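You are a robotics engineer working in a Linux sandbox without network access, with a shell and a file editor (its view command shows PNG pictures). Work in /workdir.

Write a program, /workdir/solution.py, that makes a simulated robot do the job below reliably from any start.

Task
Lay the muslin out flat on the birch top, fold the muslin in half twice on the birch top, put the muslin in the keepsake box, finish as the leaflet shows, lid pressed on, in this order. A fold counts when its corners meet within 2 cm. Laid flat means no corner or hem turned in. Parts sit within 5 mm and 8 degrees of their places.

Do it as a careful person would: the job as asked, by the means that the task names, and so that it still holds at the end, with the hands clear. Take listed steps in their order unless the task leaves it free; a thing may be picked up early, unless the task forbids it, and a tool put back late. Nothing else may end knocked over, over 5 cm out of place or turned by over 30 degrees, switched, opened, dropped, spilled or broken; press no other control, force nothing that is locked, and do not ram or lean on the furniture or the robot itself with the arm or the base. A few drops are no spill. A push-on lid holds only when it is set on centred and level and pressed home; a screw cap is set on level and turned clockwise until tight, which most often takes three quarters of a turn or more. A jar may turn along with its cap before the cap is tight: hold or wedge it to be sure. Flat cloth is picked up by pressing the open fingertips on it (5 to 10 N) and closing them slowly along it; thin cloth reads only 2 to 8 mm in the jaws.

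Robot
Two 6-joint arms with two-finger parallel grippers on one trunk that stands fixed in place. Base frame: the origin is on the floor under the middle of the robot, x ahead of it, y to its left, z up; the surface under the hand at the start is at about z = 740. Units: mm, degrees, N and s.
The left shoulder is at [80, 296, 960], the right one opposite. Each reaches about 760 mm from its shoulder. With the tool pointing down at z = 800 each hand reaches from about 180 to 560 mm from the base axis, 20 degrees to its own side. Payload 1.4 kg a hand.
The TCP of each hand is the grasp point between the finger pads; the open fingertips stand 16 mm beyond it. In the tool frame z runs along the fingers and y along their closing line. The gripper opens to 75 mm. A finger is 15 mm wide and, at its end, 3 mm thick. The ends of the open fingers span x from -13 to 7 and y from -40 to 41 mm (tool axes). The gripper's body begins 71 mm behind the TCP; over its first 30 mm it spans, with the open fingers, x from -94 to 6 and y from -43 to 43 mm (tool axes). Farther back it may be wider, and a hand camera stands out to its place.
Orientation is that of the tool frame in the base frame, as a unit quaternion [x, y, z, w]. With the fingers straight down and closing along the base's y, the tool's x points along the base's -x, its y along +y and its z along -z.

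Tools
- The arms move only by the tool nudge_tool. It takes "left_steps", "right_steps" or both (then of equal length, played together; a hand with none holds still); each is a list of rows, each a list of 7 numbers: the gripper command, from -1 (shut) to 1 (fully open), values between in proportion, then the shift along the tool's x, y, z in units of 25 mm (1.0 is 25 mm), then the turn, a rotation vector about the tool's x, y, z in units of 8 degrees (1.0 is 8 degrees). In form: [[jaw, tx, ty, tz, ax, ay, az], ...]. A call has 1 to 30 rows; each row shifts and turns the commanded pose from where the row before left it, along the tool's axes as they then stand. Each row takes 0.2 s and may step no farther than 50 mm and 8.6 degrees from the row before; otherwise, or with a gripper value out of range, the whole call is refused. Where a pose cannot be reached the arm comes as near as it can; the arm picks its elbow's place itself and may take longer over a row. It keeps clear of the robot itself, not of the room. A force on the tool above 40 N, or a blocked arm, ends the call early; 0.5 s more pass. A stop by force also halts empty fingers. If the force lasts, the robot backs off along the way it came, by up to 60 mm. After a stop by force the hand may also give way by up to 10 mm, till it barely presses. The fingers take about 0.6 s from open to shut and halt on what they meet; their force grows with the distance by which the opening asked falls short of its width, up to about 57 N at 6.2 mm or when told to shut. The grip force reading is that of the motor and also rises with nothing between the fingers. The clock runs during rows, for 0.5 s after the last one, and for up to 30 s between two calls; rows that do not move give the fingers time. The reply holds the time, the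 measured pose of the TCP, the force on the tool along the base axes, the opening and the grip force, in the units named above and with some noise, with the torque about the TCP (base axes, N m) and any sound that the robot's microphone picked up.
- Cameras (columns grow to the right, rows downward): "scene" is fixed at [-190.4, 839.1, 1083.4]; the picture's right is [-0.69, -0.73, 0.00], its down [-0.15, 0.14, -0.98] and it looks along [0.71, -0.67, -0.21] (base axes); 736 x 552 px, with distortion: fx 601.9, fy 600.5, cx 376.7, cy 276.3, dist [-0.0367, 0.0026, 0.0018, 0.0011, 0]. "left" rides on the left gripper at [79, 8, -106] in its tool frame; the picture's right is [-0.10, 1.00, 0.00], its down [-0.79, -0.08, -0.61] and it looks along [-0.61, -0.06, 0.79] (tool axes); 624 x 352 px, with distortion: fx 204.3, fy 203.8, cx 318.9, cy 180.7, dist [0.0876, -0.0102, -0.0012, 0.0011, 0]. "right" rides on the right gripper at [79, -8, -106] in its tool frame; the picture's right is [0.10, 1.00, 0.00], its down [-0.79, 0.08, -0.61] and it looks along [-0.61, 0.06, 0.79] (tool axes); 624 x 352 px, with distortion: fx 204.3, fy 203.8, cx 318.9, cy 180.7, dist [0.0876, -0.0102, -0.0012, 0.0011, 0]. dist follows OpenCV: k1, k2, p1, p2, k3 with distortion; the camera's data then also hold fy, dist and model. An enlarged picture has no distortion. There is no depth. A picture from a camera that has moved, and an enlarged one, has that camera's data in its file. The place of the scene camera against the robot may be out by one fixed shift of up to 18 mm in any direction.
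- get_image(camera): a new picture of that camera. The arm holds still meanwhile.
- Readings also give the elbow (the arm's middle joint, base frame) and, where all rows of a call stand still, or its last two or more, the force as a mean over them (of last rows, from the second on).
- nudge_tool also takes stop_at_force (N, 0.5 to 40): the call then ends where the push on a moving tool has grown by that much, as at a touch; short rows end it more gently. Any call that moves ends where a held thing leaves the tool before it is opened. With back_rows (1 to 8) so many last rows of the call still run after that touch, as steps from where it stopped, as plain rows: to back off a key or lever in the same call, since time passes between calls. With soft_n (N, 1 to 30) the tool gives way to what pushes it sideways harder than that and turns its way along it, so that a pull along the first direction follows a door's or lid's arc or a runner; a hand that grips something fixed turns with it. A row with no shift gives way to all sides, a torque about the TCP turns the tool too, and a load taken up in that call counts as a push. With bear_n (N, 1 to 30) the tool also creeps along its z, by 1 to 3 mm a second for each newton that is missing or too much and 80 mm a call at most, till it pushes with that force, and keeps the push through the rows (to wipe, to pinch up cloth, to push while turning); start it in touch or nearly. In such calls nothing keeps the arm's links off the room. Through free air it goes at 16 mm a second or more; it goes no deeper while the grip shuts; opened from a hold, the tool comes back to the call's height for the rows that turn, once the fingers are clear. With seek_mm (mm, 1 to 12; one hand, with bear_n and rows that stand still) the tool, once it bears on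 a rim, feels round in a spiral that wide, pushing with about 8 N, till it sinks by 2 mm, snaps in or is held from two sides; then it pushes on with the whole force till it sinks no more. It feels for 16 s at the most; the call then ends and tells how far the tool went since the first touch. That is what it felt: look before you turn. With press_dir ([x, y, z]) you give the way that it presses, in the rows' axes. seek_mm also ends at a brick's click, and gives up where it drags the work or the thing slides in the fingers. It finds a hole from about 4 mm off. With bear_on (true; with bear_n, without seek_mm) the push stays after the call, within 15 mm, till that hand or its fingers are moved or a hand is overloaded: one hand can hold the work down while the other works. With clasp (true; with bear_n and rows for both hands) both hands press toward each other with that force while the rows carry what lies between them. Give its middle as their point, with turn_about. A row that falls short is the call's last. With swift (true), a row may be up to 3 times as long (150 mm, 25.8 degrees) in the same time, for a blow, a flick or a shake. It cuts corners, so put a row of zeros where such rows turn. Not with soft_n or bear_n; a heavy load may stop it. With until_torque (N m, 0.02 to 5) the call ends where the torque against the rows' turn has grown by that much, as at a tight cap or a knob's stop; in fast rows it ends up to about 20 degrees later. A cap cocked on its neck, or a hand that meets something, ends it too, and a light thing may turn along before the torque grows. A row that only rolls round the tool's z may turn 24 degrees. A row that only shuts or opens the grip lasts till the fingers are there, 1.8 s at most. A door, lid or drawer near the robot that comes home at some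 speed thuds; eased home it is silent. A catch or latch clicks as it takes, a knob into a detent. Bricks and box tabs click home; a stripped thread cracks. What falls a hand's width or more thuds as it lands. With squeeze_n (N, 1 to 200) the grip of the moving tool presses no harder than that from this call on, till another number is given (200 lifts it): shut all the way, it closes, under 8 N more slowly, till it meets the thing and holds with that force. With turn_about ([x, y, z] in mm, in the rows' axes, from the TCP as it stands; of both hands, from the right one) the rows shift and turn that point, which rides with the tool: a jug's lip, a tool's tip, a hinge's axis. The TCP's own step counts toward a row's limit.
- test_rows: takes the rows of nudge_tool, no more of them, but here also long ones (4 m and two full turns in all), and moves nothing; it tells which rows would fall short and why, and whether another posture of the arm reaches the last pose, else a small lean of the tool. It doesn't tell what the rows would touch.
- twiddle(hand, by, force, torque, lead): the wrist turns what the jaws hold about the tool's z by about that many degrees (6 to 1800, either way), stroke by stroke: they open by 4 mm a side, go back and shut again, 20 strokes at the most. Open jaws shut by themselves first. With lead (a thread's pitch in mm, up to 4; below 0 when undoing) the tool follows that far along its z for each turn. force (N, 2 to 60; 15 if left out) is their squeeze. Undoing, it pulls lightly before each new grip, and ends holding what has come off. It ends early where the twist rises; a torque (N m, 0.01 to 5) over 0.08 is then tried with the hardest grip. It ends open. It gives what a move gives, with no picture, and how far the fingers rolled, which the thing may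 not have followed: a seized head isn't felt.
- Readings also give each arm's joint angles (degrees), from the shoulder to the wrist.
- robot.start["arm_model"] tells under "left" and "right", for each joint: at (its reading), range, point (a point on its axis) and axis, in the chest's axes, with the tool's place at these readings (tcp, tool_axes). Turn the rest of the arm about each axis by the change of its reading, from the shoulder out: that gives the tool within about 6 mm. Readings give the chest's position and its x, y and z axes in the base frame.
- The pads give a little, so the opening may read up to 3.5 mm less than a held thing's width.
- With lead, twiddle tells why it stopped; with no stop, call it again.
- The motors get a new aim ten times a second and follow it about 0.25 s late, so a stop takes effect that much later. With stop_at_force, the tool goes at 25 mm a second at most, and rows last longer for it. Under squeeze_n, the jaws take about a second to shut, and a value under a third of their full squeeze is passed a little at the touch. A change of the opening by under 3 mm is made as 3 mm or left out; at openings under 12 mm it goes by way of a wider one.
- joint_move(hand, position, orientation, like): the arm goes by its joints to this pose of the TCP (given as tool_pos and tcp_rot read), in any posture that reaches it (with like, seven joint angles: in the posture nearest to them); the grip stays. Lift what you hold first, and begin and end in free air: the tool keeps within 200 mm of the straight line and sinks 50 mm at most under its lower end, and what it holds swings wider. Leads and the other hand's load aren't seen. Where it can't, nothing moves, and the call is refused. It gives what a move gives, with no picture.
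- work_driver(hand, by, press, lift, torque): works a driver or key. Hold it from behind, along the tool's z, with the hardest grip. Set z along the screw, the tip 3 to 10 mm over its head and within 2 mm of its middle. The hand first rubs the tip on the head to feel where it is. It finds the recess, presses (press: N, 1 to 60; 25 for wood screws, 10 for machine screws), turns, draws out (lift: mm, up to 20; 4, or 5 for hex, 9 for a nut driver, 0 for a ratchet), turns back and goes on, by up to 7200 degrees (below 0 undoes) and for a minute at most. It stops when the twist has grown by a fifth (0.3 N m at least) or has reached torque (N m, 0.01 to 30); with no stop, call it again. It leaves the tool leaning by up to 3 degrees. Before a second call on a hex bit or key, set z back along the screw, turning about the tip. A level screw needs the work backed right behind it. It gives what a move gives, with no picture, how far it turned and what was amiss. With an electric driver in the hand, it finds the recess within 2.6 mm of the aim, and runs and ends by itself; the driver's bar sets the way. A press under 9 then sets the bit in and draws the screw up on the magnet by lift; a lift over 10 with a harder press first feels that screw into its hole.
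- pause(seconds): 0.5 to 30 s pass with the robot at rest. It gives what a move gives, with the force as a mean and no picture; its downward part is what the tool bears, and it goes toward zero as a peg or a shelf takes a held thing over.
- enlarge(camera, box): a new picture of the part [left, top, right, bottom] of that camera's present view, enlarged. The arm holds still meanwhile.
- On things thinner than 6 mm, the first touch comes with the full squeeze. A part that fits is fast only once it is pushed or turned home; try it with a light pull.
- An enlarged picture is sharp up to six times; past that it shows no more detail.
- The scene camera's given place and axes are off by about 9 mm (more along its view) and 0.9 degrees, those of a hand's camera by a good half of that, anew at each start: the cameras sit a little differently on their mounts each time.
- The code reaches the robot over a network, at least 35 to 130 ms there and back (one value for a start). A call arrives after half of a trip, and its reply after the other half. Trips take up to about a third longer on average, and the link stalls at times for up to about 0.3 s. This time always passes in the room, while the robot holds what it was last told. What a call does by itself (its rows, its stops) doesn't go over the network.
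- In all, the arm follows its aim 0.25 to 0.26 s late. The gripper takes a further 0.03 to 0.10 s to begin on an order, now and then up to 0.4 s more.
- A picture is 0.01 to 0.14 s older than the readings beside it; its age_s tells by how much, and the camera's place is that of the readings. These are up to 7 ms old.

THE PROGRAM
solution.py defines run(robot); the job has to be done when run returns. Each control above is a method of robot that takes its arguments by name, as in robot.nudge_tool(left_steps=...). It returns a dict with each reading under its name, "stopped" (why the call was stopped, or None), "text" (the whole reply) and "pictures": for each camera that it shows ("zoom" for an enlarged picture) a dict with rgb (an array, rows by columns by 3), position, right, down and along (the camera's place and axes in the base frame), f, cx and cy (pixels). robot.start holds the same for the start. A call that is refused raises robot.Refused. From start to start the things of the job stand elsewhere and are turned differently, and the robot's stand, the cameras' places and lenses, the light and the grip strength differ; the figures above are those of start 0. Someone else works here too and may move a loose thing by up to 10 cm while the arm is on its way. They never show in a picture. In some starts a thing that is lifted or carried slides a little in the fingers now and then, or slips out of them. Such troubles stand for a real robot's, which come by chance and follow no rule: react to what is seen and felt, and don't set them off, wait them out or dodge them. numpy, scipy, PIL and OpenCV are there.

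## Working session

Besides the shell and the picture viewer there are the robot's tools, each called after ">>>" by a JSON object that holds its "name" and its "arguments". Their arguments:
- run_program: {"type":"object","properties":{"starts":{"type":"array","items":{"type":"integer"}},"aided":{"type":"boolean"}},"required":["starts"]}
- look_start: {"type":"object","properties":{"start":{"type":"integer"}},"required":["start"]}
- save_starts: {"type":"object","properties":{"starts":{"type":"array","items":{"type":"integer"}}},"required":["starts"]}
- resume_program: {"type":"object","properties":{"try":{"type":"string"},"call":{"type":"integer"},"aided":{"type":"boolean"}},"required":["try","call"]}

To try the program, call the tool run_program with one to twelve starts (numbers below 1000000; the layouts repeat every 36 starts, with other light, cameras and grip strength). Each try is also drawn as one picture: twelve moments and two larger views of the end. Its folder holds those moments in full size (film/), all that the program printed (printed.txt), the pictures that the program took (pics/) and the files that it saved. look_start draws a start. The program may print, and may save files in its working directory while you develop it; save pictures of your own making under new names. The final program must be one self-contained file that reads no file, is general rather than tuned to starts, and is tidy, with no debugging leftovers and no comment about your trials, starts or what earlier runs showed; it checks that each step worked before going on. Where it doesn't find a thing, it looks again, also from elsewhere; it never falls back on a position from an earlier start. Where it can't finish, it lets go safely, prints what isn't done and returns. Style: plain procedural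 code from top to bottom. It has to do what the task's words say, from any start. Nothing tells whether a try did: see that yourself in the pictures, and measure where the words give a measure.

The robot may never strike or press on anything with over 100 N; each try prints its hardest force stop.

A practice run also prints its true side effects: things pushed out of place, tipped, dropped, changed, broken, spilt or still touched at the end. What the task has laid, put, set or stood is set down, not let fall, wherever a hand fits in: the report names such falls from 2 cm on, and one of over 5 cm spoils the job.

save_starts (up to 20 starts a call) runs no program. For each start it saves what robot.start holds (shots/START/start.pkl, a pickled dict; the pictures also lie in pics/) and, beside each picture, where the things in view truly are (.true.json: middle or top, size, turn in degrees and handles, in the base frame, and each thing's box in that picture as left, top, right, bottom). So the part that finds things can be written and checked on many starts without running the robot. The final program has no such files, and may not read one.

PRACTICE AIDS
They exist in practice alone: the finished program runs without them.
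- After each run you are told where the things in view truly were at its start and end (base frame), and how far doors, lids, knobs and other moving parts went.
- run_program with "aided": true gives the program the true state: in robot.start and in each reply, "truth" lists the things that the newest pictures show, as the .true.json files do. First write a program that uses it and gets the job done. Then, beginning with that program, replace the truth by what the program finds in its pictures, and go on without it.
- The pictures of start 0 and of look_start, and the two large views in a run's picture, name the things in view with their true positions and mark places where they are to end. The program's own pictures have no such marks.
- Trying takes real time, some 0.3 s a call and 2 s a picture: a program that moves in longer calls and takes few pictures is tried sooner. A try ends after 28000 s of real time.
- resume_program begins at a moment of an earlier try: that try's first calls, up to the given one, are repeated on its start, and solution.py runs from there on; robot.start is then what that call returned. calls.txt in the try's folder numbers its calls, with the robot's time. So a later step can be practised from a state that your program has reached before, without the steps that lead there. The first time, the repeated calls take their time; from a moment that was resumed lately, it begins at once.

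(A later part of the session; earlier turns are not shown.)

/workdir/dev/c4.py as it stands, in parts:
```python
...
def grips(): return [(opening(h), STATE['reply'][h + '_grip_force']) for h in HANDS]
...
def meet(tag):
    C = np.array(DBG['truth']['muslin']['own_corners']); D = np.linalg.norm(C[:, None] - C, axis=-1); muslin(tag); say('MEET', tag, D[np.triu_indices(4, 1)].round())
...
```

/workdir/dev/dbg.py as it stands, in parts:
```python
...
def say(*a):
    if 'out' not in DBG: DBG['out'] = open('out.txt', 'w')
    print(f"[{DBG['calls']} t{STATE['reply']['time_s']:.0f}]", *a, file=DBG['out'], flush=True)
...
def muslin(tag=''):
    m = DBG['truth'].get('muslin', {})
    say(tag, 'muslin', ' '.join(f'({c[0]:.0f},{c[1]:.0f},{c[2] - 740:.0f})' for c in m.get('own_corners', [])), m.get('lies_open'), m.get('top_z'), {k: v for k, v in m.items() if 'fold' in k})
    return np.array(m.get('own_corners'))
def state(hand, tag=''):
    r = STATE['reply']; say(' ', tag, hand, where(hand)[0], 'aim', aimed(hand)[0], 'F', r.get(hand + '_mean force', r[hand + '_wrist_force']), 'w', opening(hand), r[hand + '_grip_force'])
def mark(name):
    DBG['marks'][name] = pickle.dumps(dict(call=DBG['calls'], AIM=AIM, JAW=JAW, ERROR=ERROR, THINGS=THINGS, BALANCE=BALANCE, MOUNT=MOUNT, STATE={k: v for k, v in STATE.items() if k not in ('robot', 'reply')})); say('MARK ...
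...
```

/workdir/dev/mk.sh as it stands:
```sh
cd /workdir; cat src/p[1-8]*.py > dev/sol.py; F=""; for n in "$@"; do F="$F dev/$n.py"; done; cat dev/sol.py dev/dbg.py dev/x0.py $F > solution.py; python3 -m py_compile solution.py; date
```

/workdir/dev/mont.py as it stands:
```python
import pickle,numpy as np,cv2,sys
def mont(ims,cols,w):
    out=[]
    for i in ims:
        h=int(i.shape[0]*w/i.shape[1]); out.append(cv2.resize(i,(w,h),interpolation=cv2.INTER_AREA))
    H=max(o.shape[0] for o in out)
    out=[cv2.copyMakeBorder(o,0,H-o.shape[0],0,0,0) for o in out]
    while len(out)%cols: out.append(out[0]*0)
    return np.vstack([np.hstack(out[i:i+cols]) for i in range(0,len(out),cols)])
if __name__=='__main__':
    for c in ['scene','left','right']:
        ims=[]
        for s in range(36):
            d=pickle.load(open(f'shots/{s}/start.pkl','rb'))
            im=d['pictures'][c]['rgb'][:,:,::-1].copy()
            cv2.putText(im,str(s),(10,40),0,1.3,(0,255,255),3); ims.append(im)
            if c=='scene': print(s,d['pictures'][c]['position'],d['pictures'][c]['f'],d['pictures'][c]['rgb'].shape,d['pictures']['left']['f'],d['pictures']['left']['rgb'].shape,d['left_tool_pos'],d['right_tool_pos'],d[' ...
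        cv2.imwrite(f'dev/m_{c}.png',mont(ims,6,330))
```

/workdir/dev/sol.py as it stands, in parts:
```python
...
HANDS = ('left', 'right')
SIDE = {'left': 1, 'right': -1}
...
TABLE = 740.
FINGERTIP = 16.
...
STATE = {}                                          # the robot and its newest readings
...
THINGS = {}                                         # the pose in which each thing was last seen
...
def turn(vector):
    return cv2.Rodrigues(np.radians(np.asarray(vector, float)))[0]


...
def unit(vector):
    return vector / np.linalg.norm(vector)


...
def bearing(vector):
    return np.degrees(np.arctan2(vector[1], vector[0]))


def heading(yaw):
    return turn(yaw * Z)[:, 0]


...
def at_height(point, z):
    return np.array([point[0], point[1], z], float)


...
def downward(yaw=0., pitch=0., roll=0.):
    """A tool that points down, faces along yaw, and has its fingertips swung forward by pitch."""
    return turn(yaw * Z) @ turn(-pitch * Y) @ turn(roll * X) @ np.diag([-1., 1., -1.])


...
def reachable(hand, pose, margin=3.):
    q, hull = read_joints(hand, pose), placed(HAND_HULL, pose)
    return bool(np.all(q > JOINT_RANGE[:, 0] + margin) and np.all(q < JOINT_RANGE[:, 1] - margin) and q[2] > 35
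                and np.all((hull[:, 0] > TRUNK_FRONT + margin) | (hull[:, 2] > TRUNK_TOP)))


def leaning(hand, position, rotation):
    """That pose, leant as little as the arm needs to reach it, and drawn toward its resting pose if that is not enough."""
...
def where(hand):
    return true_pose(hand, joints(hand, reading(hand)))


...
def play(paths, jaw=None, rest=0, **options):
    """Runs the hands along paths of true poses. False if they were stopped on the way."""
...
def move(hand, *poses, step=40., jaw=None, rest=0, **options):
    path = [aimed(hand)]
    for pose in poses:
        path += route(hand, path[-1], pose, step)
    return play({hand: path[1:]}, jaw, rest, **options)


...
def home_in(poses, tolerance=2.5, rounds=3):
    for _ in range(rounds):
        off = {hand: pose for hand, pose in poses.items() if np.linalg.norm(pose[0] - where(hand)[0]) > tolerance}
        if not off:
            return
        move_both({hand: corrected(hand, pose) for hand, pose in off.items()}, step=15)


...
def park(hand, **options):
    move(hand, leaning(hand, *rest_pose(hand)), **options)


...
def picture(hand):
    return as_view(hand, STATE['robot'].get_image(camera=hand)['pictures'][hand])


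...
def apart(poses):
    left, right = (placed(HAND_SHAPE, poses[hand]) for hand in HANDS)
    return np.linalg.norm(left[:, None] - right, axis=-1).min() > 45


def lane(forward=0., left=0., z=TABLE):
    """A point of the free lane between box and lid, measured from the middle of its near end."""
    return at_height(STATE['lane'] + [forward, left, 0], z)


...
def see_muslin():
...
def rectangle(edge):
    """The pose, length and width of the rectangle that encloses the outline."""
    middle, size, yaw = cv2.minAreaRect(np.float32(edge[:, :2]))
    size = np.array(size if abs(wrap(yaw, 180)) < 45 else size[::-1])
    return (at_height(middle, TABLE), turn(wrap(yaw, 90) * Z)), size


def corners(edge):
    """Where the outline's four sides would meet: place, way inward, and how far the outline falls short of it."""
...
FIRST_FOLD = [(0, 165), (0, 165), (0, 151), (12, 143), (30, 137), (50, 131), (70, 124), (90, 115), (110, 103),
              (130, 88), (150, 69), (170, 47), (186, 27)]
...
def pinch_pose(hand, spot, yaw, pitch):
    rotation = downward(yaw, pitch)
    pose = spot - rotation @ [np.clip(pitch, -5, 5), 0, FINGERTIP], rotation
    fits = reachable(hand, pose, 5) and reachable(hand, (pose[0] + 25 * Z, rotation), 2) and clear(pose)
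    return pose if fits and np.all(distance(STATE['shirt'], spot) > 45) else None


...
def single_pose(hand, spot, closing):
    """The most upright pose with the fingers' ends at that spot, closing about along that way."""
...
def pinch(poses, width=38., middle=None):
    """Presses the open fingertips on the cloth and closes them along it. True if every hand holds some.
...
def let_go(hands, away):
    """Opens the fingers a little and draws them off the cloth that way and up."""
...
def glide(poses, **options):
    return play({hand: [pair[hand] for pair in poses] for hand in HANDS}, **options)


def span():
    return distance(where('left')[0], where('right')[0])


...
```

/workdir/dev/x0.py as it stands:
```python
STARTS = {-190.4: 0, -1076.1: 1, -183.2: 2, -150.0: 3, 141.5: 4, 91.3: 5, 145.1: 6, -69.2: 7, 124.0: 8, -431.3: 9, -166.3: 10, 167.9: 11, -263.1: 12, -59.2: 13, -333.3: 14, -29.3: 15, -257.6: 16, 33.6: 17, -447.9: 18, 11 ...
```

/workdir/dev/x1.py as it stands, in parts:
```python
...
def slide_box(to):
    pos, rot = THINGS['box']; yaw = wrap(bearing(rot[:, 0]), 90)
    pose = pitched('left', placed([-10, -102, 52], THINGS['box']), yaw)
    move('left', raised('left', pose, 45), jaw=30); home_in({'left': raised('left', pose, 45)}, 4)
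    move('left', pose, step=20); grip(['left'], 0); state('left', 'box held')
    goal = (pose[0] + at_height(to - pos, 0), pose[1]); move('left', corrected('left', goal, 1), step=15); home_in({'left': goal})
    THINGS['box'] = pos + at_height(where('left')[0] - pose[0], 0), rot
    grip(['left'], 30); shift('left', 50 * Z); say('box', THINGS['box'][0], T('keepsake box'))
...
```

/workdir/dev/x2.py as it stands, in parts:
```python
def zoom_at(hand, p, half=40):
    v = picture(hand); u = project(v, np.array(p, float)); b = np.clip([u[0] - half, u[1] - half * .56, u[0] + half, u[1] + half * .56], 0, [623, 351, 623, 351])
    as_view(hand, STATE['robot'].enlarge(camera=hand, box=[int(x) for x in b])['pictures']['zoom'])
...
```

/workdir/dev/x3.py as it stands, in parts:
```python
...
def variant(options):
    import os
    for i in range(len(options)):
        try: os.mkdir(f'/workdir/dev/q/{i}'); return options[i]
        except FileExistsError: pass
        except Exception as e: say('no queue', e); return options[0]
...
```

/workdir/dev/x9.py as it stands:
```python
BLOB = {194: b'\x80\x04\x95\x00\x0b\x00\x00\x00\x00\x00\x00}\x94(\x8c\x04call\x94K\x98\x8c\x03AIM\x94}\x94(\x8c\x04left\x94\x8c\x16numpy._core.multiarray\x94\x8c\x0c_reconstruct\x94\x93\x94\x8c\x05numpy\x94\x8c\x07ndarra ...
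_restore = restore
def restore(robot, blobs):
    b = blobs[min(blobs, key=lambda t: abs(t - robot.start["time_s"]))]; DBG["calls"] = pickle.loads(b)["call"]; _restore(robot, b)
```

```bash
cd /workdir; cat dev/x9.py | cut -c1-200; cat dev/off.py | head -40; cat dev/vm.py; cat runs/046*/out.txt | head -30
```

```text
BLOB = {194: b'\x80\x04\x95\x00\x0b\x00\x00\x00\x00\x00\x00}\x94(\x8c\x04call\x94K\x98\x8c\x03AIM\x94}\x94(\x8c\x04left\x94\x8c\x16numpy._core.multiarray\x94\x8c\x0c_reconstruct\x94\x93\x94\x8c\x05num
_restore = restore
def restore(robot, blobs):
    b = blobs[min(blobs, key=lambda t: abs(t - robot.start["time_s"]))]; DBG["calls"] = pickle.loads(b)["call"]; _restore(robot, b)
import sys,pickle,json,glob; sys.path.insert(0,'/workdir/dev')
import sol
from sol import *
from mont import mont
np.set_printoptions(precision=1,suppress=True,linewidth=220)
def truth(s):
    T={}
    for c in ['scene','left','right']:
        for t in json.load(open(f'/workdir/shots/{s%36}/pics/000_{c}.true.json'))['things']: T.setdefault(t['name'],t)
    return T
def load(run):
    L=pickle.load(open(run+'/log.pkl','rb')); ERROR.update({h:np.r_[e,0,0,0][:15] for h,e in L['error'].items()}); THINGS.update(L['things']); MOUNT.update(L['mount'])
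    for v in L['views']: v['rgb']=cv2.imdecode(v['png'],1)*v['gain']
    return L['views']
def bgr(v): return np.clip(v['rgb'][:,:,::-1]*135,0,255).astype(np.uint8).copy()
def top(v,mid=(440,50),size=(400,400),z=743,step=1):
    u=project(v,ground(mid,size,z,step)).astype(np.float32); return cv2.remap(bgr(v),u[...,0],u[...,1],cv2.INTER_LINEAR)[::-1,::-1].copy()
def label(im,t): cv2.putText(im,str(t),(4,16),0,.55,(0,255,255),2); return im
def runs(n): return sorted(glob.glob(f'/workdir/runs/{int(n):03d}_start*'),key=lambda r:int(r.split('start')[-1]))
def sno(r): return int(r.split('start')[-1])
def load10(r):
    V=load(r); e,t=pickle.load(open(r+'/cal.pkl','rb')); ERROR.update(e); THINGS.update(t); return V
from off import *
# vm.py run,run N   zooms of these runs, and the last look
ims=[]
for r in sys.argv[1].split(','):
    V=load(glob.glob(f'../runs/{int(r):03d}_start*')[0]) if '_' not in r else load('../runs/'+r)
    ims+=[label(bgr(v)[:350],f"{r} {v['call']} {v['hand']}") for v in V if len(v['rgb'])==350 or not v['dist'].any()]
    O=[v for v in V if 'see_muslin' in v['tag']]
    if len(O)>2:
        m=O[-1]['truth']['muslin']; mid=np.array(m['centre']); im=np.clip((top(O[-2],mid,(349*.7,623*.7),746,.7).astype(float)-50)*1.4,0,255).astype(np.uint8)[:350,:624].copy()
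        for j,c in enumerate(m['own_corners']): p=(int(312-(c[1]-mid[1])/.7),int(175-(c[0]-mid[0])/.7)); cv2.circle(im,p,3,(0,0,255),-1); cv2.putText(im,f'{j}/{c[2]-740:.0f}',p,0,.6,(0,0,255),2)
        ims.append(label(im,r))
N=int(sys.argv[2]); cv2.imwrite('a.png',mont([cv2.resize(i,(624,350)) for i in ims],N,1380//N))
[152 t194] variant 105 73
[156 t195] look 5 muslin (433,230,6) (435,-39,5) (430,-43,7) (424,231,5) 0.51 754.0 {}
[156 t195] MARK look5
[156 t195]    area 0.51 size [136.5 282. ] gaps [3. 3. 4. 5.] off [123. 129.   6.   8.]
[156 t195] start muslin (433,230,6) (435,-39,5) (430,-43,7) (424,231,5) 0.51 754.0 {}
[156 t195] MEET start [269. 273.   9.   7. 270. 274.]
[162 t205]    pressed [(1, -22)]
[163 t211]    shut [5.0]
[164 t212]   pinch True [(2.8, 56.6), (74.4, 0.0)] (array([406.,  92., 756.]), 0, 0)
[166 t212] pinched muslin (470,176,1) (457,8,1) (452,-5,9) (459,187,4) 0.43 769.0 {}
[169 t214] hang muslin (486,93,77) (443,81,47) (433,64,28) (449,87,33) 0.13 904.0 {}
[169 t214] [405.1  92.9 897. ]
[172 t223] laid muslin (492,99,1) (445,51,4) (439,33,15) (449,45,2) 0.28 781.0 {}
[177 t229] look 6 muslin (492,98,1) (445,51,4) (439,33,16) (449,44,2) 0.3 772.0 {}
[177 t229] MARK look6
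[177 t229]    area 0.29 size [182.6 138. ] gaps [ 4.  9. 14. 19.] off [174. 118.  80.  36.]
[177 t229] twice muslin (492,98,1) (445,51,4) (439,33,16) (449,44,2) 0.3 772.0 {}
[177 t229] MEET twice [67. 85. 69. 22.  8. 20.]
[177 t229] MARK twice
[177 t229] end; real 114
```

```bash
cd /workdir/dev; cat > t30.py <<'E'
from off import *
for hand,pt in (('left',(385,-27,755)),('left',(350,-27,755)),('left',(350,0,755)),('left',(385,215,755)),('right',(385,-27,755))):
  for sgn in (1,-1):
    out=[]
    for lean in (0,15,25,35,45,60):
        ok=[p for p in range(-20,50,2) if reachable(hand,(np.array(pt)-(R:=turn(sgn*lean*X)@downward(0,p))@[0,0,16],R),4)]
        out.append((lean,min(ok,key=abs) if ok else None))
    print(hand,pt,'tips toward','+y' if sgn>0 else '-y',out)
print(turn(30*X)@downward()@[0,0,1], downward(0,0,-30)@[0,0,1])
E
python3 t30.py
```

```text
left (385, -27, 755) tips toward +y [(0, 0), (15, 6), (25, 18), (35, 30), (45, 42), (60, None)]
left (385, -27, 755) tips toward -y [(0, 0), (15, 0), (25, 0), (35, 0), (45, 0), (60, 0)]
left (350, -27, 755) tips toward +y [(0, 0), (15, 0), (25, 10), (35, 26), (45, 40), (60, None)]
left (350, -27, 755) tips toward -y [(0, 0), (15, 0), (25, 0), (35, 0), (45, 0), (60, 0)]
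left (350, 0, 755) tips toward +y [(0, 0), (15, 0), (25, 4), (35, 18), (45, 32), (60, None)]
left (350, 0, 755) tips toward -y [(0, 0), (15, 0), (25, 0), (35, 0), (45, 0), (60, 0)]
left (385, 215, 755) tips toward +y [(0, 0), (15, 0), (25, 0), (35, 0), (45, 0), (60, 4)]
left (385, 215, 755) tips toward -y [(0, 0), (15, 0), (25, 0), (35, 0), (45, 0), (60, 0)]
right (385, -27, 755) tips toward +y [(0, 0), (15, 0), (25, 0), (35, 0), (45, 0), (60, 0)]
right (385, -27, 755) tips toward -y [(0, 0), (15, 0), (25, 4), (35, 14), (45, 28), (60, 44)]
[ 0.   0.5 -0.9] [ 0.  -0.5 -0.9]
```

```bash
cd /workdir; cat > dev/e28.py <<'E'
def main(robot):
    restore(robot, BLOB); part, width, depth, lean = variant([(.5, 38, 15, 35), (.7, 50, 20, 35), (.5, 50, 20, 20), (.5, 38, 15, 50)]); say('variant', part, width, depth, lean); STATE['folding'] = 1
    picture('left'); park('right'); slide_box(THINGS['box'][0] + 50 * Y); views, edge = see_muslin(); meet('start')
    found = corners(edge)
    ends = {h: found[-1, h][0] + part * (found[1, h][0] - found[-1, h][0]) for h in HANDS}
    along = unit(ends['left'] - ends['right']); yaw = bearing(along) - 90
    spot, goal = ends['right'] + depth * along, ends['left'] - 20 * along
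    move('right', leaning('right', at_height([290, -190], 900), downward(60, 30)))
    grasp = single_pose('left', spot, along); pinch({'left': grasp}, width); zoom_at('right', spot + 20 * Z, 75); muslin('pinched')
    def go(way):
        play({'left': [leaning('left', spot + p * (goal - spot) + z * Z - R @ [0, 0, FINGERTIP], R) for p, z, l in way for R in [downward(yaw, 0, -l)]]})
    go([(.02, 25, 0), (.06, 42, 0), (.12, 60, 0), (.2, 76, 0), (.3, 90, 0), (.4, 98, 0), (.5, 100, 0), (.5, 100, 0)])
    move('right', leaning('right', at_height([290, -110], 830), downward(70, 40))); zoom_at('right', (spot + goal) / 2 + 50 * Z, 110); muslin('mid')
    go([(.58, 96, lean * .2), (.66, 89, lean * .4), (.74, 78, lean * .6), (.82, 65, lean * .8), (.89, 51, lean), (.95, 36, lean), (1, 22, lean), (1, 16, lean)])
    R = downward(yaw, 0, -lean); home_in({'left': (goal + 16 * Z - R @ [0, 0, FINGERTIP], R)}); state('left')
    zoom_at('right', goal - 50 * along + 15 * Z, 80); muslin('laid'); let_go(['left'], along); zoom_at('right', goal - 50 * along + 15 * Z, 80)
    views, edge = see_muslin(); meet('twice'); mark('twice')
E
rm -rf dev/q; mkdir dev/q; chmod 777 dev/q; bash dev/mk.sh x1 c4 x2 x3 x9 e28
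```

```text
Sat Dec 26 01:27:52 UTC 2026
```

>>> {"name": "resume_program", "arguments": {"try": "043_start0", "call": 152, "aided": true}}

```text
start 0: the program ran to its end; ended at 237 s after 40 calls; force stops 0; side effects: none; picture: runs/047_start0/film.png
truly, at the start (base frame, mm): muslin middle [444.0, 51.0, 758.0], its own corners [[354.0, 88.0, 747.0], [394.0, 5.0, 741.0], [508.0, -1.0, 742.0], [453.0, 124.0, 741.0]], 21% lying open; birch top top [536.0, -5.0, 740.0], turned -90.0 degrees; keepsake box inside top [375.0, 315.0, 744.0], turned -90.0 degrees; little tray middle [563.0, -230.0, 756.0], turned -98.0 degrees; tooth tin middle [582.0, -390.0, 757.0], turned 61.0 degrees; toy brick middle [463.0, -378.0, 758.0], turned -91.0 degrees; keepsake lid middle [376.0, -148.0, 769.0], turned -102.0 degrees; room light switch middle [300.0, -483.0, 1150.0], slid to -0.0 (shut 0.0, open 4.0); keepsake box middle [375.0, 315.0, 775.0], turned -90.0 degrees; lid board middle [434.0, -245.0, 743.0], turned -98.0 degrees
truly, at the end (base frame, mm): muslin middle [368.0, 161.0, 746.0], its own corners [[437.0, 213.0, 742.0], [417.0, 231.0, 768.0], [418.0, 228.0, 749.0], [429.0, 214.0, 741.0]], 27% lying open; birch top top [536.0, -5.0, 740.0], turned -90.0 degrees; little tray middle [563.0, -230.0, 756.0], turned -98.0 degrees; tooth tin middle [582.0, -390.0, 757.0], turned 61.0 degrees; toy brick middle [463.0, -378.0, 758.0], turned -91.0 degrees; keepsake lid middle [313.0, -239.0, 769.0], turned -90.0 degrees; keepsake box middle [373.0, 423.0, 775.0], turned -89.0 degrees; lid board middle [434.0, -245.0, 743.0], turned -98.0 degrees
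truly, parts that move: room light switch slides from 0 (shut) to 4 (open) mm: -0 at the start, -0 to -0 on the way, -0 at the end; pink kit box left lid wing turns from 90 (shut) to 0 (open) degrees: 0 at the start, 0 to 0 on the way, 0 at the end; pink kit box left back ear turns from 90 (shut) to 0 (open) degrees: 0 at the start, 0 to 0 on the way, 0 at the end; pink kit box left front ear turns from 90 (shut) to 0 (open) degrees: -0 at the start, -0 to -0 on the way, -0 at the end; pink kit box left side turns from 90 (shut) to 0 (open) degrees: -0 at the start, -0 to -0 on the way, -0 at the end; pink kit box front wall turns from 90 (shut) to 0 (open) degrees: -0 at the start, -0 to -0 on the way, -0 at the end; pink kit box inner wall turns from 90 (shut) to 0 (open) degrees: -0 at the start, -0 to -0 on the way, -0 at the end; pink kit box lid turns from 90 (shut) to 0 (open) degrees: -0 at the start, -0 to -0 on the way, -0 at the end
```

```bash
cd /workdir; cat runs/047*/out.txt | cut -c1-220; cd dev; python3 vm.py 47 2
```

```text
[152 t194] variant 0.5 38 15 35
[158 t202]    shut [2.5]
[158 t202]   box held left [366.8 274.7 811.4] aim [365.3 276.3 808. ] F [1.13, -0.14, 1.77] w 2.5 56.7
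[164 t208] box [376.2 426.6 740.1] [373. 423. 775.]
[167 t212] look 5 muslin (433,230,6) (435,-39,5) (430,-43,7) (424,231,5) 0.51 754.0 {}
[167 t212] MARK look5
[167 t212]    area 0.51 size [138.  280.3] gaps [4. 4. 3. 6.] off [125. 131.   7.   6.]
[167 t212] start muslin (433,230,6) (435,-39,5) (430,-43,7) (424,231,5) 0.51 754.0 {}
[167 t212] MEET start [269. 273.   9.   7. 270. 274.]
[173 t221]    pressed [(1, -24)]
[174 t222]    shut [1.9]
[175 t223]   pinch True [(1.9, 57.0), (74.4, 0.0)] (array([368., -31., 756.]), 0, 0)
[177 t223] pinched muslin (436,212,5) (414,-53,1) (403,-50,14) (428,214,4) 0.48 761.0 {}
[181 t227] mid muslin (437,212,5) (403,56,89) (402,62,103) (428,214,4) 0.31 857.0 {}
[183 t230]    left [366.8 218.7 768.3] aim [365.8 218.6 764.5] F [-0.6, -0.9, 4.1] w 1.9 57.2
[185 t230] laid muslin (437,213,4) (410,182,28) (405,197,39) (429,214,3) 0.24 793.0 {}
[192 t236] look 6 muslin (437,213,2) (417,231,28) (418,228,9) (429,214,1) 0.27 772.0 {}
[192 t236] MARK look6
[192 t236]    area 0.26 size [139.5 148.5] gaps [ 1.  6. 13.  5.] off [115. 179.  17. 124.]
[192 t236] twice muslin (437,213,2) (417,231,28) (418,228,9) (429,214,1) 0.27 772.0 {}
[192 t236] MEET twice [37. 25.  8. 19. 34. 20.]
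[192 t236] MARK twice
[192 t236] end; real 96
```

View /workdir/dev/a.png

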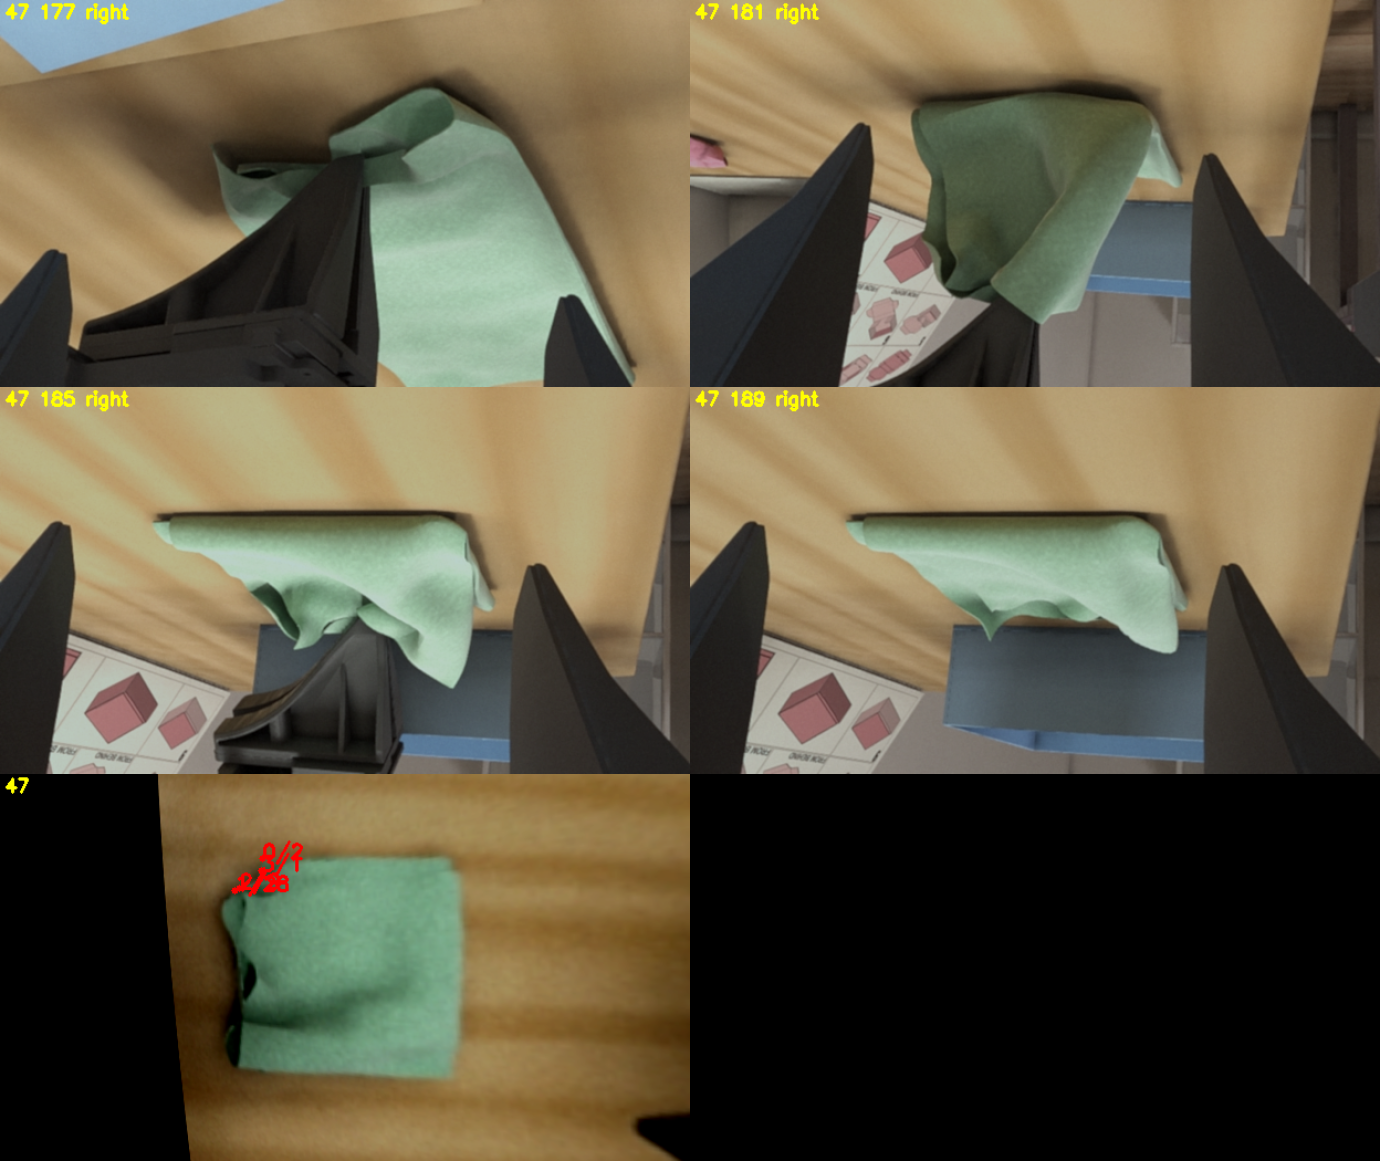

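```bash
cd /workdir; sed -i 's/variant(\[.*\]); say/variant([(.72, 38, 13, 35), (.88, 38, 13, 35), (.72, 38, 8, 55), (.5, 38, 8, 55)]); say/; s/ends\[.left.\] - 20 \* along/ends["left"] - 36 * along/' dev/e28.py; rm -rf dev/q; mkdir dev/q; chmod 777 dev/q; bash dev/mk.sh x1 c4 x2 x3 x9 e28
```

```text
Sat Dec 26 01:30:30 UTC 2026
```

>>> {"name": "resume_program", "arguments": {"try": "043_start0", "call": 152, "aided": true}}

```text
start 0: the program ran to its end; ended at 237 s after 40 calls; force stops 0; side effects: none; picture: runs/048_start0/film.png
truly, at the start (base frame, mm): muslin middle [444.0, 51.0, 758.0], its own corners [[354.0, 88.0, 747.0], [394.0, 5.0, 741.0], [508.0, -1.0, 742.0], [453.0, 124.0, 741.0]], 21% lying open; birch top top [536.0, -5.0, 740.0], turned -90.0 degrees; keepsake box inside top [375.0, 315.0, 744.0], turned -90.0 degrees; little tray middle [563.0, -230.0, 756.0], turned -98.0 degrees; tooth tin middle [582.0, -390.0, 757.0], turned 61.0 degrees; toy brick middle [463.0, -378.0, 758.0], turned -91.0 degrees; keepsake lid middle [376.0, -148.0, 769.0], turned -102.0 degrees; room light switch middle [300.0, -483.0, 1150.0], slid to -0.0 (shut 0.0, open 4.0); keepsake box middle [375.0, 315.0, 775.0], turned -90.0 degrees; lid board middle [434.0, -245.0, 743.0], turned -98.0 degrees
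truly, at the end (base frame, mm): muslin middle [375.0, 155.0, 747.0], its own corners [[439.0, 217.0, 742.0], [430.0, 226.0, 760.0], [410.0, 214.0, 752.0], [431.0, 219.0, 741.0]], 26% lying open; birch top top [536.0, -5.0, 740.0], turned -90.0 degrees; little tray middle [563.0, -230.0, 756.0], turned -98.0 degrees; tooth tin middle [582.0, -390.0, 757.0], turned 61.0 degrees; toy brick middle [463.0, -378.0, 758.0], turned -91.0 degrees; keepsake lid middle [313.0, -239.0, 769.0], turned -90.0 degrees; keepsake box middle [374.0, 424.0, 775.0], turned -90.0 degrees; lid board middle [434.0, -245.0, 743.0], turned -98.0 degrees
truly, parts that move: room light switch slides from 0 (shut) to 4 (open) mm: -0 at the start, -0 to -0 on the way, -0 at the end; pink kit box left lid wing turns from 90 (shut) to 0 (open) degrees: 0 at the start, 0 to 0 on the way, 0 at the end; pink kit box left back ear turns from 90 (shut) to 0 (open) degrees: 0 at the start, 0 to 0 on the way, 0 at the end; pink kit box left front ear turns from 90 (shut) to 0 (open) degrees: -0 at the start, -0 to -0 on the way, -0 at the end; pink kit box left side turns from 90 (shut) to 0 (open) degrees: -0 at the start, -0 to -0 on the way, -0 at the end; pink kit box front wall turns from 90 (shut) to 0 (open) degrees: -0 at the start, -0 to -0 on the way, -0 at the end; pink kit box inner wall turns from 90 (shut) to 0 (open) degrees: -0 at the start, -0 to -0 on the way, -0 at the end; pink kit box back wall turns from 90 (shut) to 0 (open) degrees: -0 at the start, -0 to -0 on the way, -0 at the end
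```

>>> {"name": "resume_program", "arguments": {"try": "043_start0", "call": 152, "aided": true}}

```text
start 0: the program ran to its end; ended at 237 s after 40 calls; force stops 0; side effects: none; picture: runs/049_start0/film.png
truly, at the start (base frame, mm): muslin middle [444.0, 51.0, 758.0], its own corners [[354.0, 88.0, 747.0], [394.0, 5.0, 741.0], [508.0, -1.0, 742.0], [453.0, 124.0, 741.0]], 21% lying open; birch top top [536.0, -5.0, 740.0], turned -90.0 degrees; keepsake box inside top [375.0, 315.0, 744.0], turned -90.0 degrees; little tray middle [563.0, -230.0, 756.0], turned -98.0 degrees; tooth tin middle [582.0, -390.0, 757.0], turned 61.0 degrees; toy brick middle [463.0, -378.0, 758.0], turned -91.0 degrees; keepsake lid middle [376.0, -148.0, 769.0], turned -102.0 degrees; room light switch middle [300.0, -483.0, 1150.0], slid to -0.0 (shut 0.0, open 4.0); keepsake box middle [375.0, 315.0, 775.0], turned -90.0 degrees; lid board middle [434.0, -245.0, 743.0], turned -98.0 degrees
truly, at the end (base frame, mm): muslin middle [384.0, 119.0, 746.0], its own corners [[445.0, 211.0, 743.0], [422.0, 201.0, 760.0], [442.0, -32.0, 741.0], [435.0, 214.0, 744.0]], 37% lying open; birch top top [536.0, -5.0, 740.0], turned -90.0 degrees; little tray middle [563.0, -230.0, 756.0], turned -98.0 degrees; tooth tin middle [582.0, -390.0, 757.0], turned 61.0 degrees; toy brick middle [463.0, -378.0, 758.0], turned -91.0 degrees; keepsake lid middle [313.0, -239.0, 769.0], turned -90.0 degrees; keepsake box middle [373.0, 422.0, 775.0], turned -90.0 degrees; lid board middle [434.0, -245.0, 743.0], turned -98.0 degrees
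truly, parts that move: room light switch slides from 0 (shut) to 4 (open) mm: -0 at the start, -0 to -0 on the way, -0 at the end; pink kit box left lid wing turns from 90 (shut) to 0 (open) degrees: 0 at the start, 0 to 0 on the way, 0 at the end; pink kit box left back ear turns from 90 (shut) to 0 (open) degrees: 0 at the start, 0 to 0 on the way, 0 at the end; pink kit box left front ear turns from 90 (shut) to 0 (open) degrees: -0 at the start, -0 to -0 on the way, -0 at the end; pink kit box left side turns from 90 (shut) to 0 (open) degrees: -0 at the start, -0 to -0 on the way, -0 at the end; pink kit box front wall turns from 90 (shut) to 0 (open) degrees: -0 at the start, -0 to -0 on the way, -0 at the end; pink kit box inner wall turns from 90 (shut) to 0 (open) degrees: -0 at the start, -0 to -0 on the way, -0 at the end; pink kit box back wall turns from 90 (shut) to 0 (open) degrees: -0 at the start, -0 to -0 on the way, -0 at the end
```

>>> {"name": "resume_program", "arguments": {"try": "043_start0", "call": 152, "aided": true}}

```text
start 0: the program ran to its end; ended at 240 s after 42 calls; force stops 0; side effects: none; picture: runs/050_start0/film.png
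truly, at the start (base frame, mm): muslin middle [444.0, 51.0, 758.0], its own corners [[354.0, 88.0, 747.0], [394.0, 5.0, 741.0], [508.0, -1.0, 742.0], [453.0, 124.0, 741.0]], 21% lying open; birch top top [536.0, -5.0, 740.0], turned -90.0 degrees; keepsake box inside top [375.0, 315.0, 744.0], turned -90.0 degrees; little tray middle [563.0, -230.0, 756.0], turned -98.0 degrees; tooth tin middle [582.0, -390.0, 757.0], turned 61.0 degrees; toy brick middle [463.0, -378.0, 758.0], turned -91.0 degrees; keepsake lid middle [376.0, -148.0, 769.0], turned -102.0 degrees; room light switch middle [300.0, -483.0, 1150.0], slid to -0.0 (shut 0.0, open 4.0); keepsake box middle [375.0, 315.0, 775.0], turned -90.0 degrees; lid board middle [434.0, -245.0, 743.0], turned -98.0 degrees
truly, at the end (base frame, mm): muslin middle [383.0, 129.0, 747.0], its own corners [[441.0, 212.0, 742.0], [397.0, 225.0, 755.0], [471.0, 14.0, 741.0], [431.0, 216.0, 743.0]], 35% lying open; birch top top [536.0, -5.0, 740.0], turned -90.0 degrees; little tray middle [563.0, -230.0, 756.0], turned -98.0 degrees; tooth tin middle [582.0, -390.0, 757.0], turned 61.0 degrees; toy brick middle [463.0, -378.0, 758.0], turned -91.0 degrees; keepsake lid middle [313.0, -239.0, 769.0], turned -90.0 degrees; keepsake box middle [374.0, 424.0, 775.0], turned -90.0 degrees; lid board middle [434.0, -245.0, 743.0], turned -98.0 degrees
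truly, parts that move: room light switch slides from 0 (shut) to 4 (open) mm: -0 at the start, -0 to -0 on the way, -0 at the end; pink kit box left lid wing turns from 90 (shut) to 0 (open) degrees: 0 at the start, 0 to 0 on the way, 0 at the end; pink kit box left back ear turns from 90 (shut) to 0 (open) degrees: 0 at the start, 0 to 0 on the way, 0 at the end; pink kit box left front ear turns from 90 (shut) to 0 (open) degrees: -0 at the start, -0 to -0 on the way, -0 at the end; pink kit box left side turns from 90 (shut) to 0 (open) degrees: -0 at the start, -0 to -0 on the way, -0 at the end; pink kit box front wall turns from 90 (shut) to 0 (open) degrees: -0 at the start, -0 to -0 on the way, -0 at the end; pink kit box inner wall turns from 90 (shut) to 0 (open) degrees: -0 at the start, -0 to -0 on the way, -0 at the end; pink kit box lid turns from 90 (shut) to 0 (open) degrees: -0 at the start, -0 to -0 on the way, -0 at the end
```

```bash
cd /workdir; for r in 048 049 050; do grep -E "variant|pinch|mid|laid|twice|area|!!" runs/$r*/out.txt | grep -v MARK | cut -c1-200; done; cd dev; python3 vm.py 48,49,50 5
```

```text
[152 t194] variant 0.72 38 13 35
[167 t211]    area 0.51 size [138.  280.5] gaps [4. 4. 3. 6.] off [125. 131.   7.   6.]
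[175 t223]   pinch True [(1.9, 56.4), (74.4, 0.0)] (array([398., -32., 756.]), 0, 0)
[177 t223] pinched muslin (438,217,5) (431,-34,9) (421,-29,13) (429,218,4) 0.46 767.0 {}
[181 t227] mid muslin (438,217,5) (426,68,98) (418,76,104) (429,218,4) 0.32 860.0 {}
[185 t230] laid muslin (438,217,5) (426,185,27) (414,192,22) (429,219,4) 0.24 782.0 {}
[192 t237]    area 0.25 size [141.  145.5] gaps [ 0.  9. 12. 12.] off [105. 165.  13. 134.]
[192 t237] twice muslin (439,217,2) (430,226,20) (410,214,12) (431,219,1) 0.26 781.0 {}
[192 t237] MEET twice [22. 31.  8. 25. 20. 24.]
[152 t194] variant 0.88 38 13 35
[167 t211]    area 0.51 size [138. 279.] gaps [4. 4. 3. 6.] off [125. 131.   7.   6.]
[175 t223]   pinch True [(1.6, 56.4), (74.4, 0.1)] (array([422., -31., 757.]), 0, 8)
[177 t223] pinched muslin (444,212,5) (426,-29,18) (413,-30,9) (435,214,5) 0.49 763.0 {}
[181 t227] mid muslin (445,211,4) (421,78,107) (426,-46,13) (435,214,4) 0.45 853.0 {}
[185 t230] laid muslin (445,211,4) (425,198,28) (442,-31,1) (435,214,4) 0.36 778.0 {}
[192 t237]    area 0.36 size [140.6 252.3] gaps [ 9.  7.  4. -1.] off [120. 161.   4.   8.]
[192 t237] twice muslin (445,211,3) (422,201,20) (442,-32,1) (435,214,4) 0.37 771.0 {}
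[192 t237] MEET twice [ 30. 243.  10. 235.  24. 246.]
[152 t194] variant 0.72 38 8 55
[167 t212]    area 0.51 size [136.5 280.4] gaps [4. 4. 3. 6.] off [125. 131.   7.   6.]
[177 t225]   pinch True [(1.6, 57.5), (74.4, 0.0)] (array([398., -37., 756.]), 0, 0)
[179 t225] pinched muslin (440,212,3) (420,-45,6) (418,-49,10) (430,215,4) 0.48 755.0 {}
[183 t228] mid muslin (440,212,3) (425,73,100) (426,-50,11) (430,215,4) 0.42 846.0 {}
[187 t233] laid muslin (441,212,2) (428,195,21) (471,16,1) (431,215,3) 0.34 780.0 {}
[194 t240]    area 0.35 size [149.9 236.8] gaps [14.  4.  1. 18.] off [106. 154.   5.  32.]
[194 t240] twice muslin (441,212,2) (397,225,15) (471,14,1) (431,216,3) 0.35 779.0 {}
[194 t240] MEET twice [ 48. 200.  11. 224.  37. 206.]
```

View /workdir/dev/a.png

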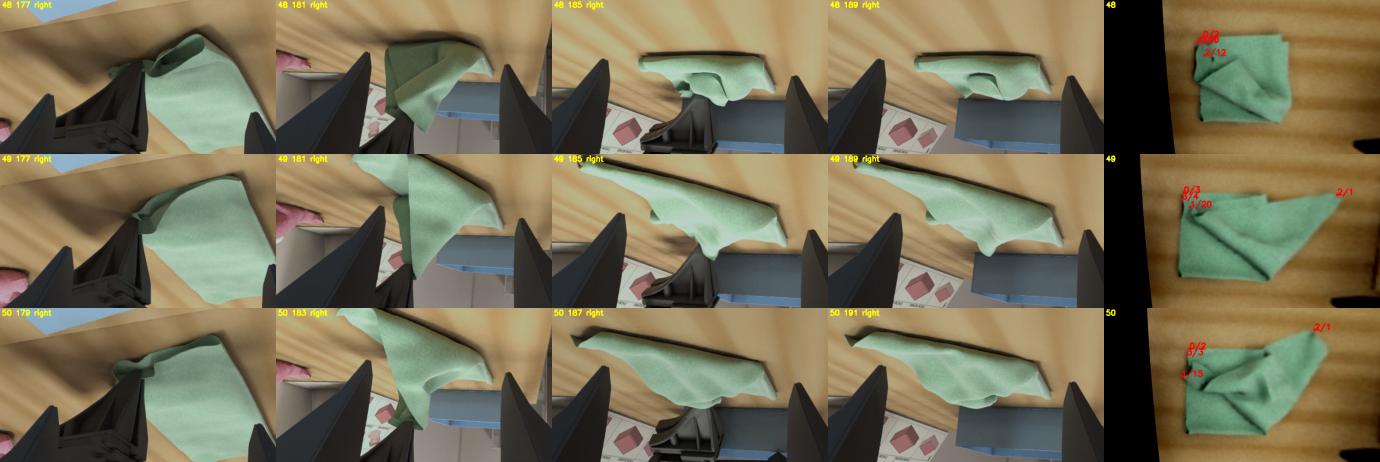

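```bash
cd /workdir; cat > dev/e29.py <<'E'
def main(robot):
    restore(robot, BLOB); width, depth, cdepth, way = variant([(50, 20, 14, 1), (62, 26, 14, 1), (50, 20, 14, -1)]); say('variant', width, depth, cdepth, way); STATE['folding'] = 1
    picture('left'); views, edge = see_muslin(); meet('start')
    found = corners(edge)
    crease, hem = ((found[end, 'left'][0] + found[end, 'right'][0]) / 2 for end in (-1, 1))
    across = unit(hem - crease); yaw = bearing(across)
    spots = {'left': hem - depth * across, 'right': crease + cdepth * across}
    poses = {h: pinch_pose(h, spots[h], yaw - 90 * SIDE[h], 28) for h in HANDS}; say('apart', apart(poses))
    pinch(poses, width); muslin('pinched'); say(span())
    half = span() / 2 + 3; middle = (spots['left'] + spots['right']) / 2
    def pair(mid, yaw):
        return {h: leaning(h, mid + SIDE[h] * half * heading(yaw), downward(yaw - 90 * SIDE[h], 28)) for h in HANDS}
    start = at_height([middle[0], lane()[1] - 60 - way * 90], TABLE)
    glide([pair(middle + part * (start - middle) + z * Z, yaw * (1 - part)) for part, z in ((0, 60), (0, 100), (.1, 135), (.4, 160), (.7, 165), (1, 165), (1, 165))])
    picture('left'); picture('right'); muslin('hang'); say(where('left')[0], where('right')[0], grips())
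    glide([pair(start + [0, way * run, z], 0) for run, z in FIRST_FOLD]); picture('left'); muslin('laid')
    let_go(HANDS, way * Y)
    views, edge = see_muslin(); meet('twice'); mark('twice')
    m = rectangle(edge)[0][0]; move('right', leaning('right', m + [0, -150, 90], downward(80, 35))); zoom_at('right', m, 90)
E
rm -rf dev/q; mkdir dev/q; chmod 777 dev/q; bash dev/mk.sh x1 c4 x2 x3 x9 e29
```

```text
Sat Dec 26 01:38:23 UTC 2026
```

>>> {"name": "resume_program", "arguments": {"try": "043_start0", "call": 152, "aided": true}}

```text
start 0: the program ran to its end; ended at 214 s after 25 calls; force stops 1, the hardest at 40 N; side effects: none; picture: runs/051_start0/film.png
truly, at the start (base frame, mm): muslin middle [444.0, 51.0, 758.0], its own corners [[354.0, 88.0, 747.0], [394.0, 5.0, 741.0], [508.0, -1.0, 742.0], [453.0, 124.0, 741.0]], 21% lying open; birch top top [536.0, -5.0, 740.0], turned -90.0 degrees; keepsake box inside top [375.0, 315.0, 744.0], turned -90.0 degrees; little tray middle [563.0, -230.0, 756.0], turned -98.0 degrees; tooth tin middle [582.0, -390.0, 757.0], turned 61.0 degrees; toy brick middle [463.0, -378.0, 758.0], turned -91.0 degrees; keepsake lid middle [376.0, -148.0, 769.0], turned -102.0 degrees; room light switch middle [300.0, -483.0, 1150.0], slid to -0.0 (shut 0.0, open 4.0); keepsake box middle [375.0, 315.0, 775.0], turned -90.0 degrees; lid board middle [434.0, -245.0, 743.0], turned -98.0 degrees
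truly, at the end (base frame, mm): muslin middle [363.0, 105.0, 743.0], its own corners [[439.0, 235.0, 745.0], [416.0, -33.0, 746.0], [411.0, -36.0, 748.0], [430.0, 237.0, 744.0]], 49% lying open; birch top top [536.0, -5.0, 740.0], turned -90.0 degrees; little tray middle [563.0, -230.0, 756.0], turned -98.0 degrees; tooth tin middle [582.0, -390.0, 757.0], turned 61.0 degrees; toy brick middle [463.0, -378.0, 758.0], turned -91.0 degrees; keepsake lid middle [313.0, -239.0, 769.0], turned -90.0 degrees; lid board middle [434.0, -245.0, 743.0], turned -98.0 degrees; keepsake box middle [374.0, 376.0, 775.0], turned -90.0 degrees; pink baby t-shirt middle [741.0, 88.0, 770.0], its own corners (two of the hem, then the upper outer ends) [[681.0, 52.0, 742.0], [722.0, 73.0, 741.0], [817.0, 38.0, 744.0], [698.0, 179.0, 741.0]], the middle of its top edge [816.0, 132.0, 749.0], 24% lying open; leaflet middle [749.0, -275.0, 873.0], turned -90.0 degrees
truly, parts that move: room light switch slides from 0 (shut) to 4 (open) mm: -0 at the start, -0 to -0 on the way, -0 at the end; pink kit box left back ear turns from 90 (shut) to 0 (open) degrees: 0 at the start, 0 to 0 on the way, 0 at the end; pink kit box left lid wing turns from 90 (shut) to 0 (open) degrees: 0 at the start, 0 to 0 on the way, 0 at the end; pink kit box left side turns from 90 (shut) to 0 (open) degrees: -0 at the start, -0 to -0 on the way, -0 at the end; pink kit box left front ear turns from 90 (shut) to 0 (open) degrees: -0 at the start, -0 to -0 on the way, -0 at the end; pink kit box back wall turns from 90 (shut) to 0 (open) degrees: -0 at the start, -0 to -0 on the way, -0 at the end; pink kit box lid turns from 90 (shut) to 0 (open) degrees: -0 at the start, -0 to -0 on the way, -0 at the end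; pink kit box lid flap turns from 90 (shut) to 0 (open) degrees: 0 at the start, 0 to 0 on the way, 0 at the end
```

```bash
cd /workdir; cat runs/051*/out.txt | grep -v MARK | cut -c1-250; cd dev; python3 vm.py 51 2
```

```text
[152 t194] variant 50 20 14 1
[156 t195] look 5 muslin (433,230,6) (435,-39,5) (430,-43,7) (424,231,5) 0.51 754.0 {}
[156 t195]    area 0.51 size [136.5 282. ] gaps [3. 3. 4. 5.] off [123. 129.   6.   8.]
[156 t195] start muslin (433,230,6) (435,-39,5) (430,-43,7) (424,231,5) 0.51 754.0 {}
[156 t195] MEET start [269. 273.   9.   7. 270. 274.]
[156 t195] apart False
[157 t195]   !! nudge_tool ['left hand out of reach, approached as far as the arm can: row 6 (row 6: the arm would meet the other arm; short by 23.0 mm and 2.0 degrees)', 'right hand out of reach, approached as far as the arm can: row 6 (row 6: the a
[157 t197]   REFUSED joint_move it found no way there; nothing moved ['_run_code', 'g', 'pinch', 'move_both', 'renew_aim']
[157 t197]   REFUSED joint_move it found no way there; nothing moved ['_run_code', 'g', 'pinch', 'move_both', 'renew_aim']
[158 t197]   !! nudge_tool ['left hand out of reach, approached as far as the arm can: row 1 (row 1: the arm would meet the other arm; short by 18.0 mm and 1.0 degrees)'] ['_run_module_as_main', '_run_code', 'g', 'pinch', 'move_both'] ('left', array(
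[158 t198]   REFUSED joint_move it found no way there; nothing moved ['_run_code', 'g', 'pinch', 'move_both', 'renew_aim']
[158 t198]   REFUSED joint_move it found no way there; nothing moved ['_run_code', 'g', 'pinch', 'move_both', 'renew_aim']
[160 t201]   pinch False [(60.1, 0.7), (59.5, 0.0)] (array([417.,  95., 756.]), -90, 28) (array([315.,  89., 756.]), 90, 28)
[160 t201] pinched muslin (433,230,6) (435,-39,5) (430,-43,7) (424,231,5) 0.51 754.0 {}
[160 t201] 140.01260320318553
[161 t201]   !! nudge_tool ['stopped in row 9 (left hand): the force on the tool passed its limit at 40 N (the readings are from after the stop) (hand on the other arm); the commanded pose is now the measured one'] ['_run_module_as_main', '_run_code'
[163 t203] hang muslin (433,230,6) (435,-39,5) (430,-43,7) (424,231,5) 0.51 754.0 {}
[163 t203] [396.2 110.7 880.1] [320.1 -19.1 867.3] [(60.1, 0.6), (59.5, 0.0)]
[165 t207] laid muslin (433,230,6) (435,-38,5) (429,-41,8) (424,231,5) 0.5 754.0 {}
[170 t212] look 6 muslin (439,235,5) (416,-33,6) (411,-36,8) (430,237,4) 0.49 757.0 {}
[170 t212]    area 0.50 size [139.9 277.2] gaps [-0. -0.  6.  7.] off [121. 127.   8.   9.]
[170 t212] twice muslin (439,235,5) (416,-33,6) (411,-36,8) (430,237,4) 0.49 757.0 {}
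[170 t212] MEET twice [269. 272.   9.   6. 270. 274.]
[173 t214] end; real 26
```

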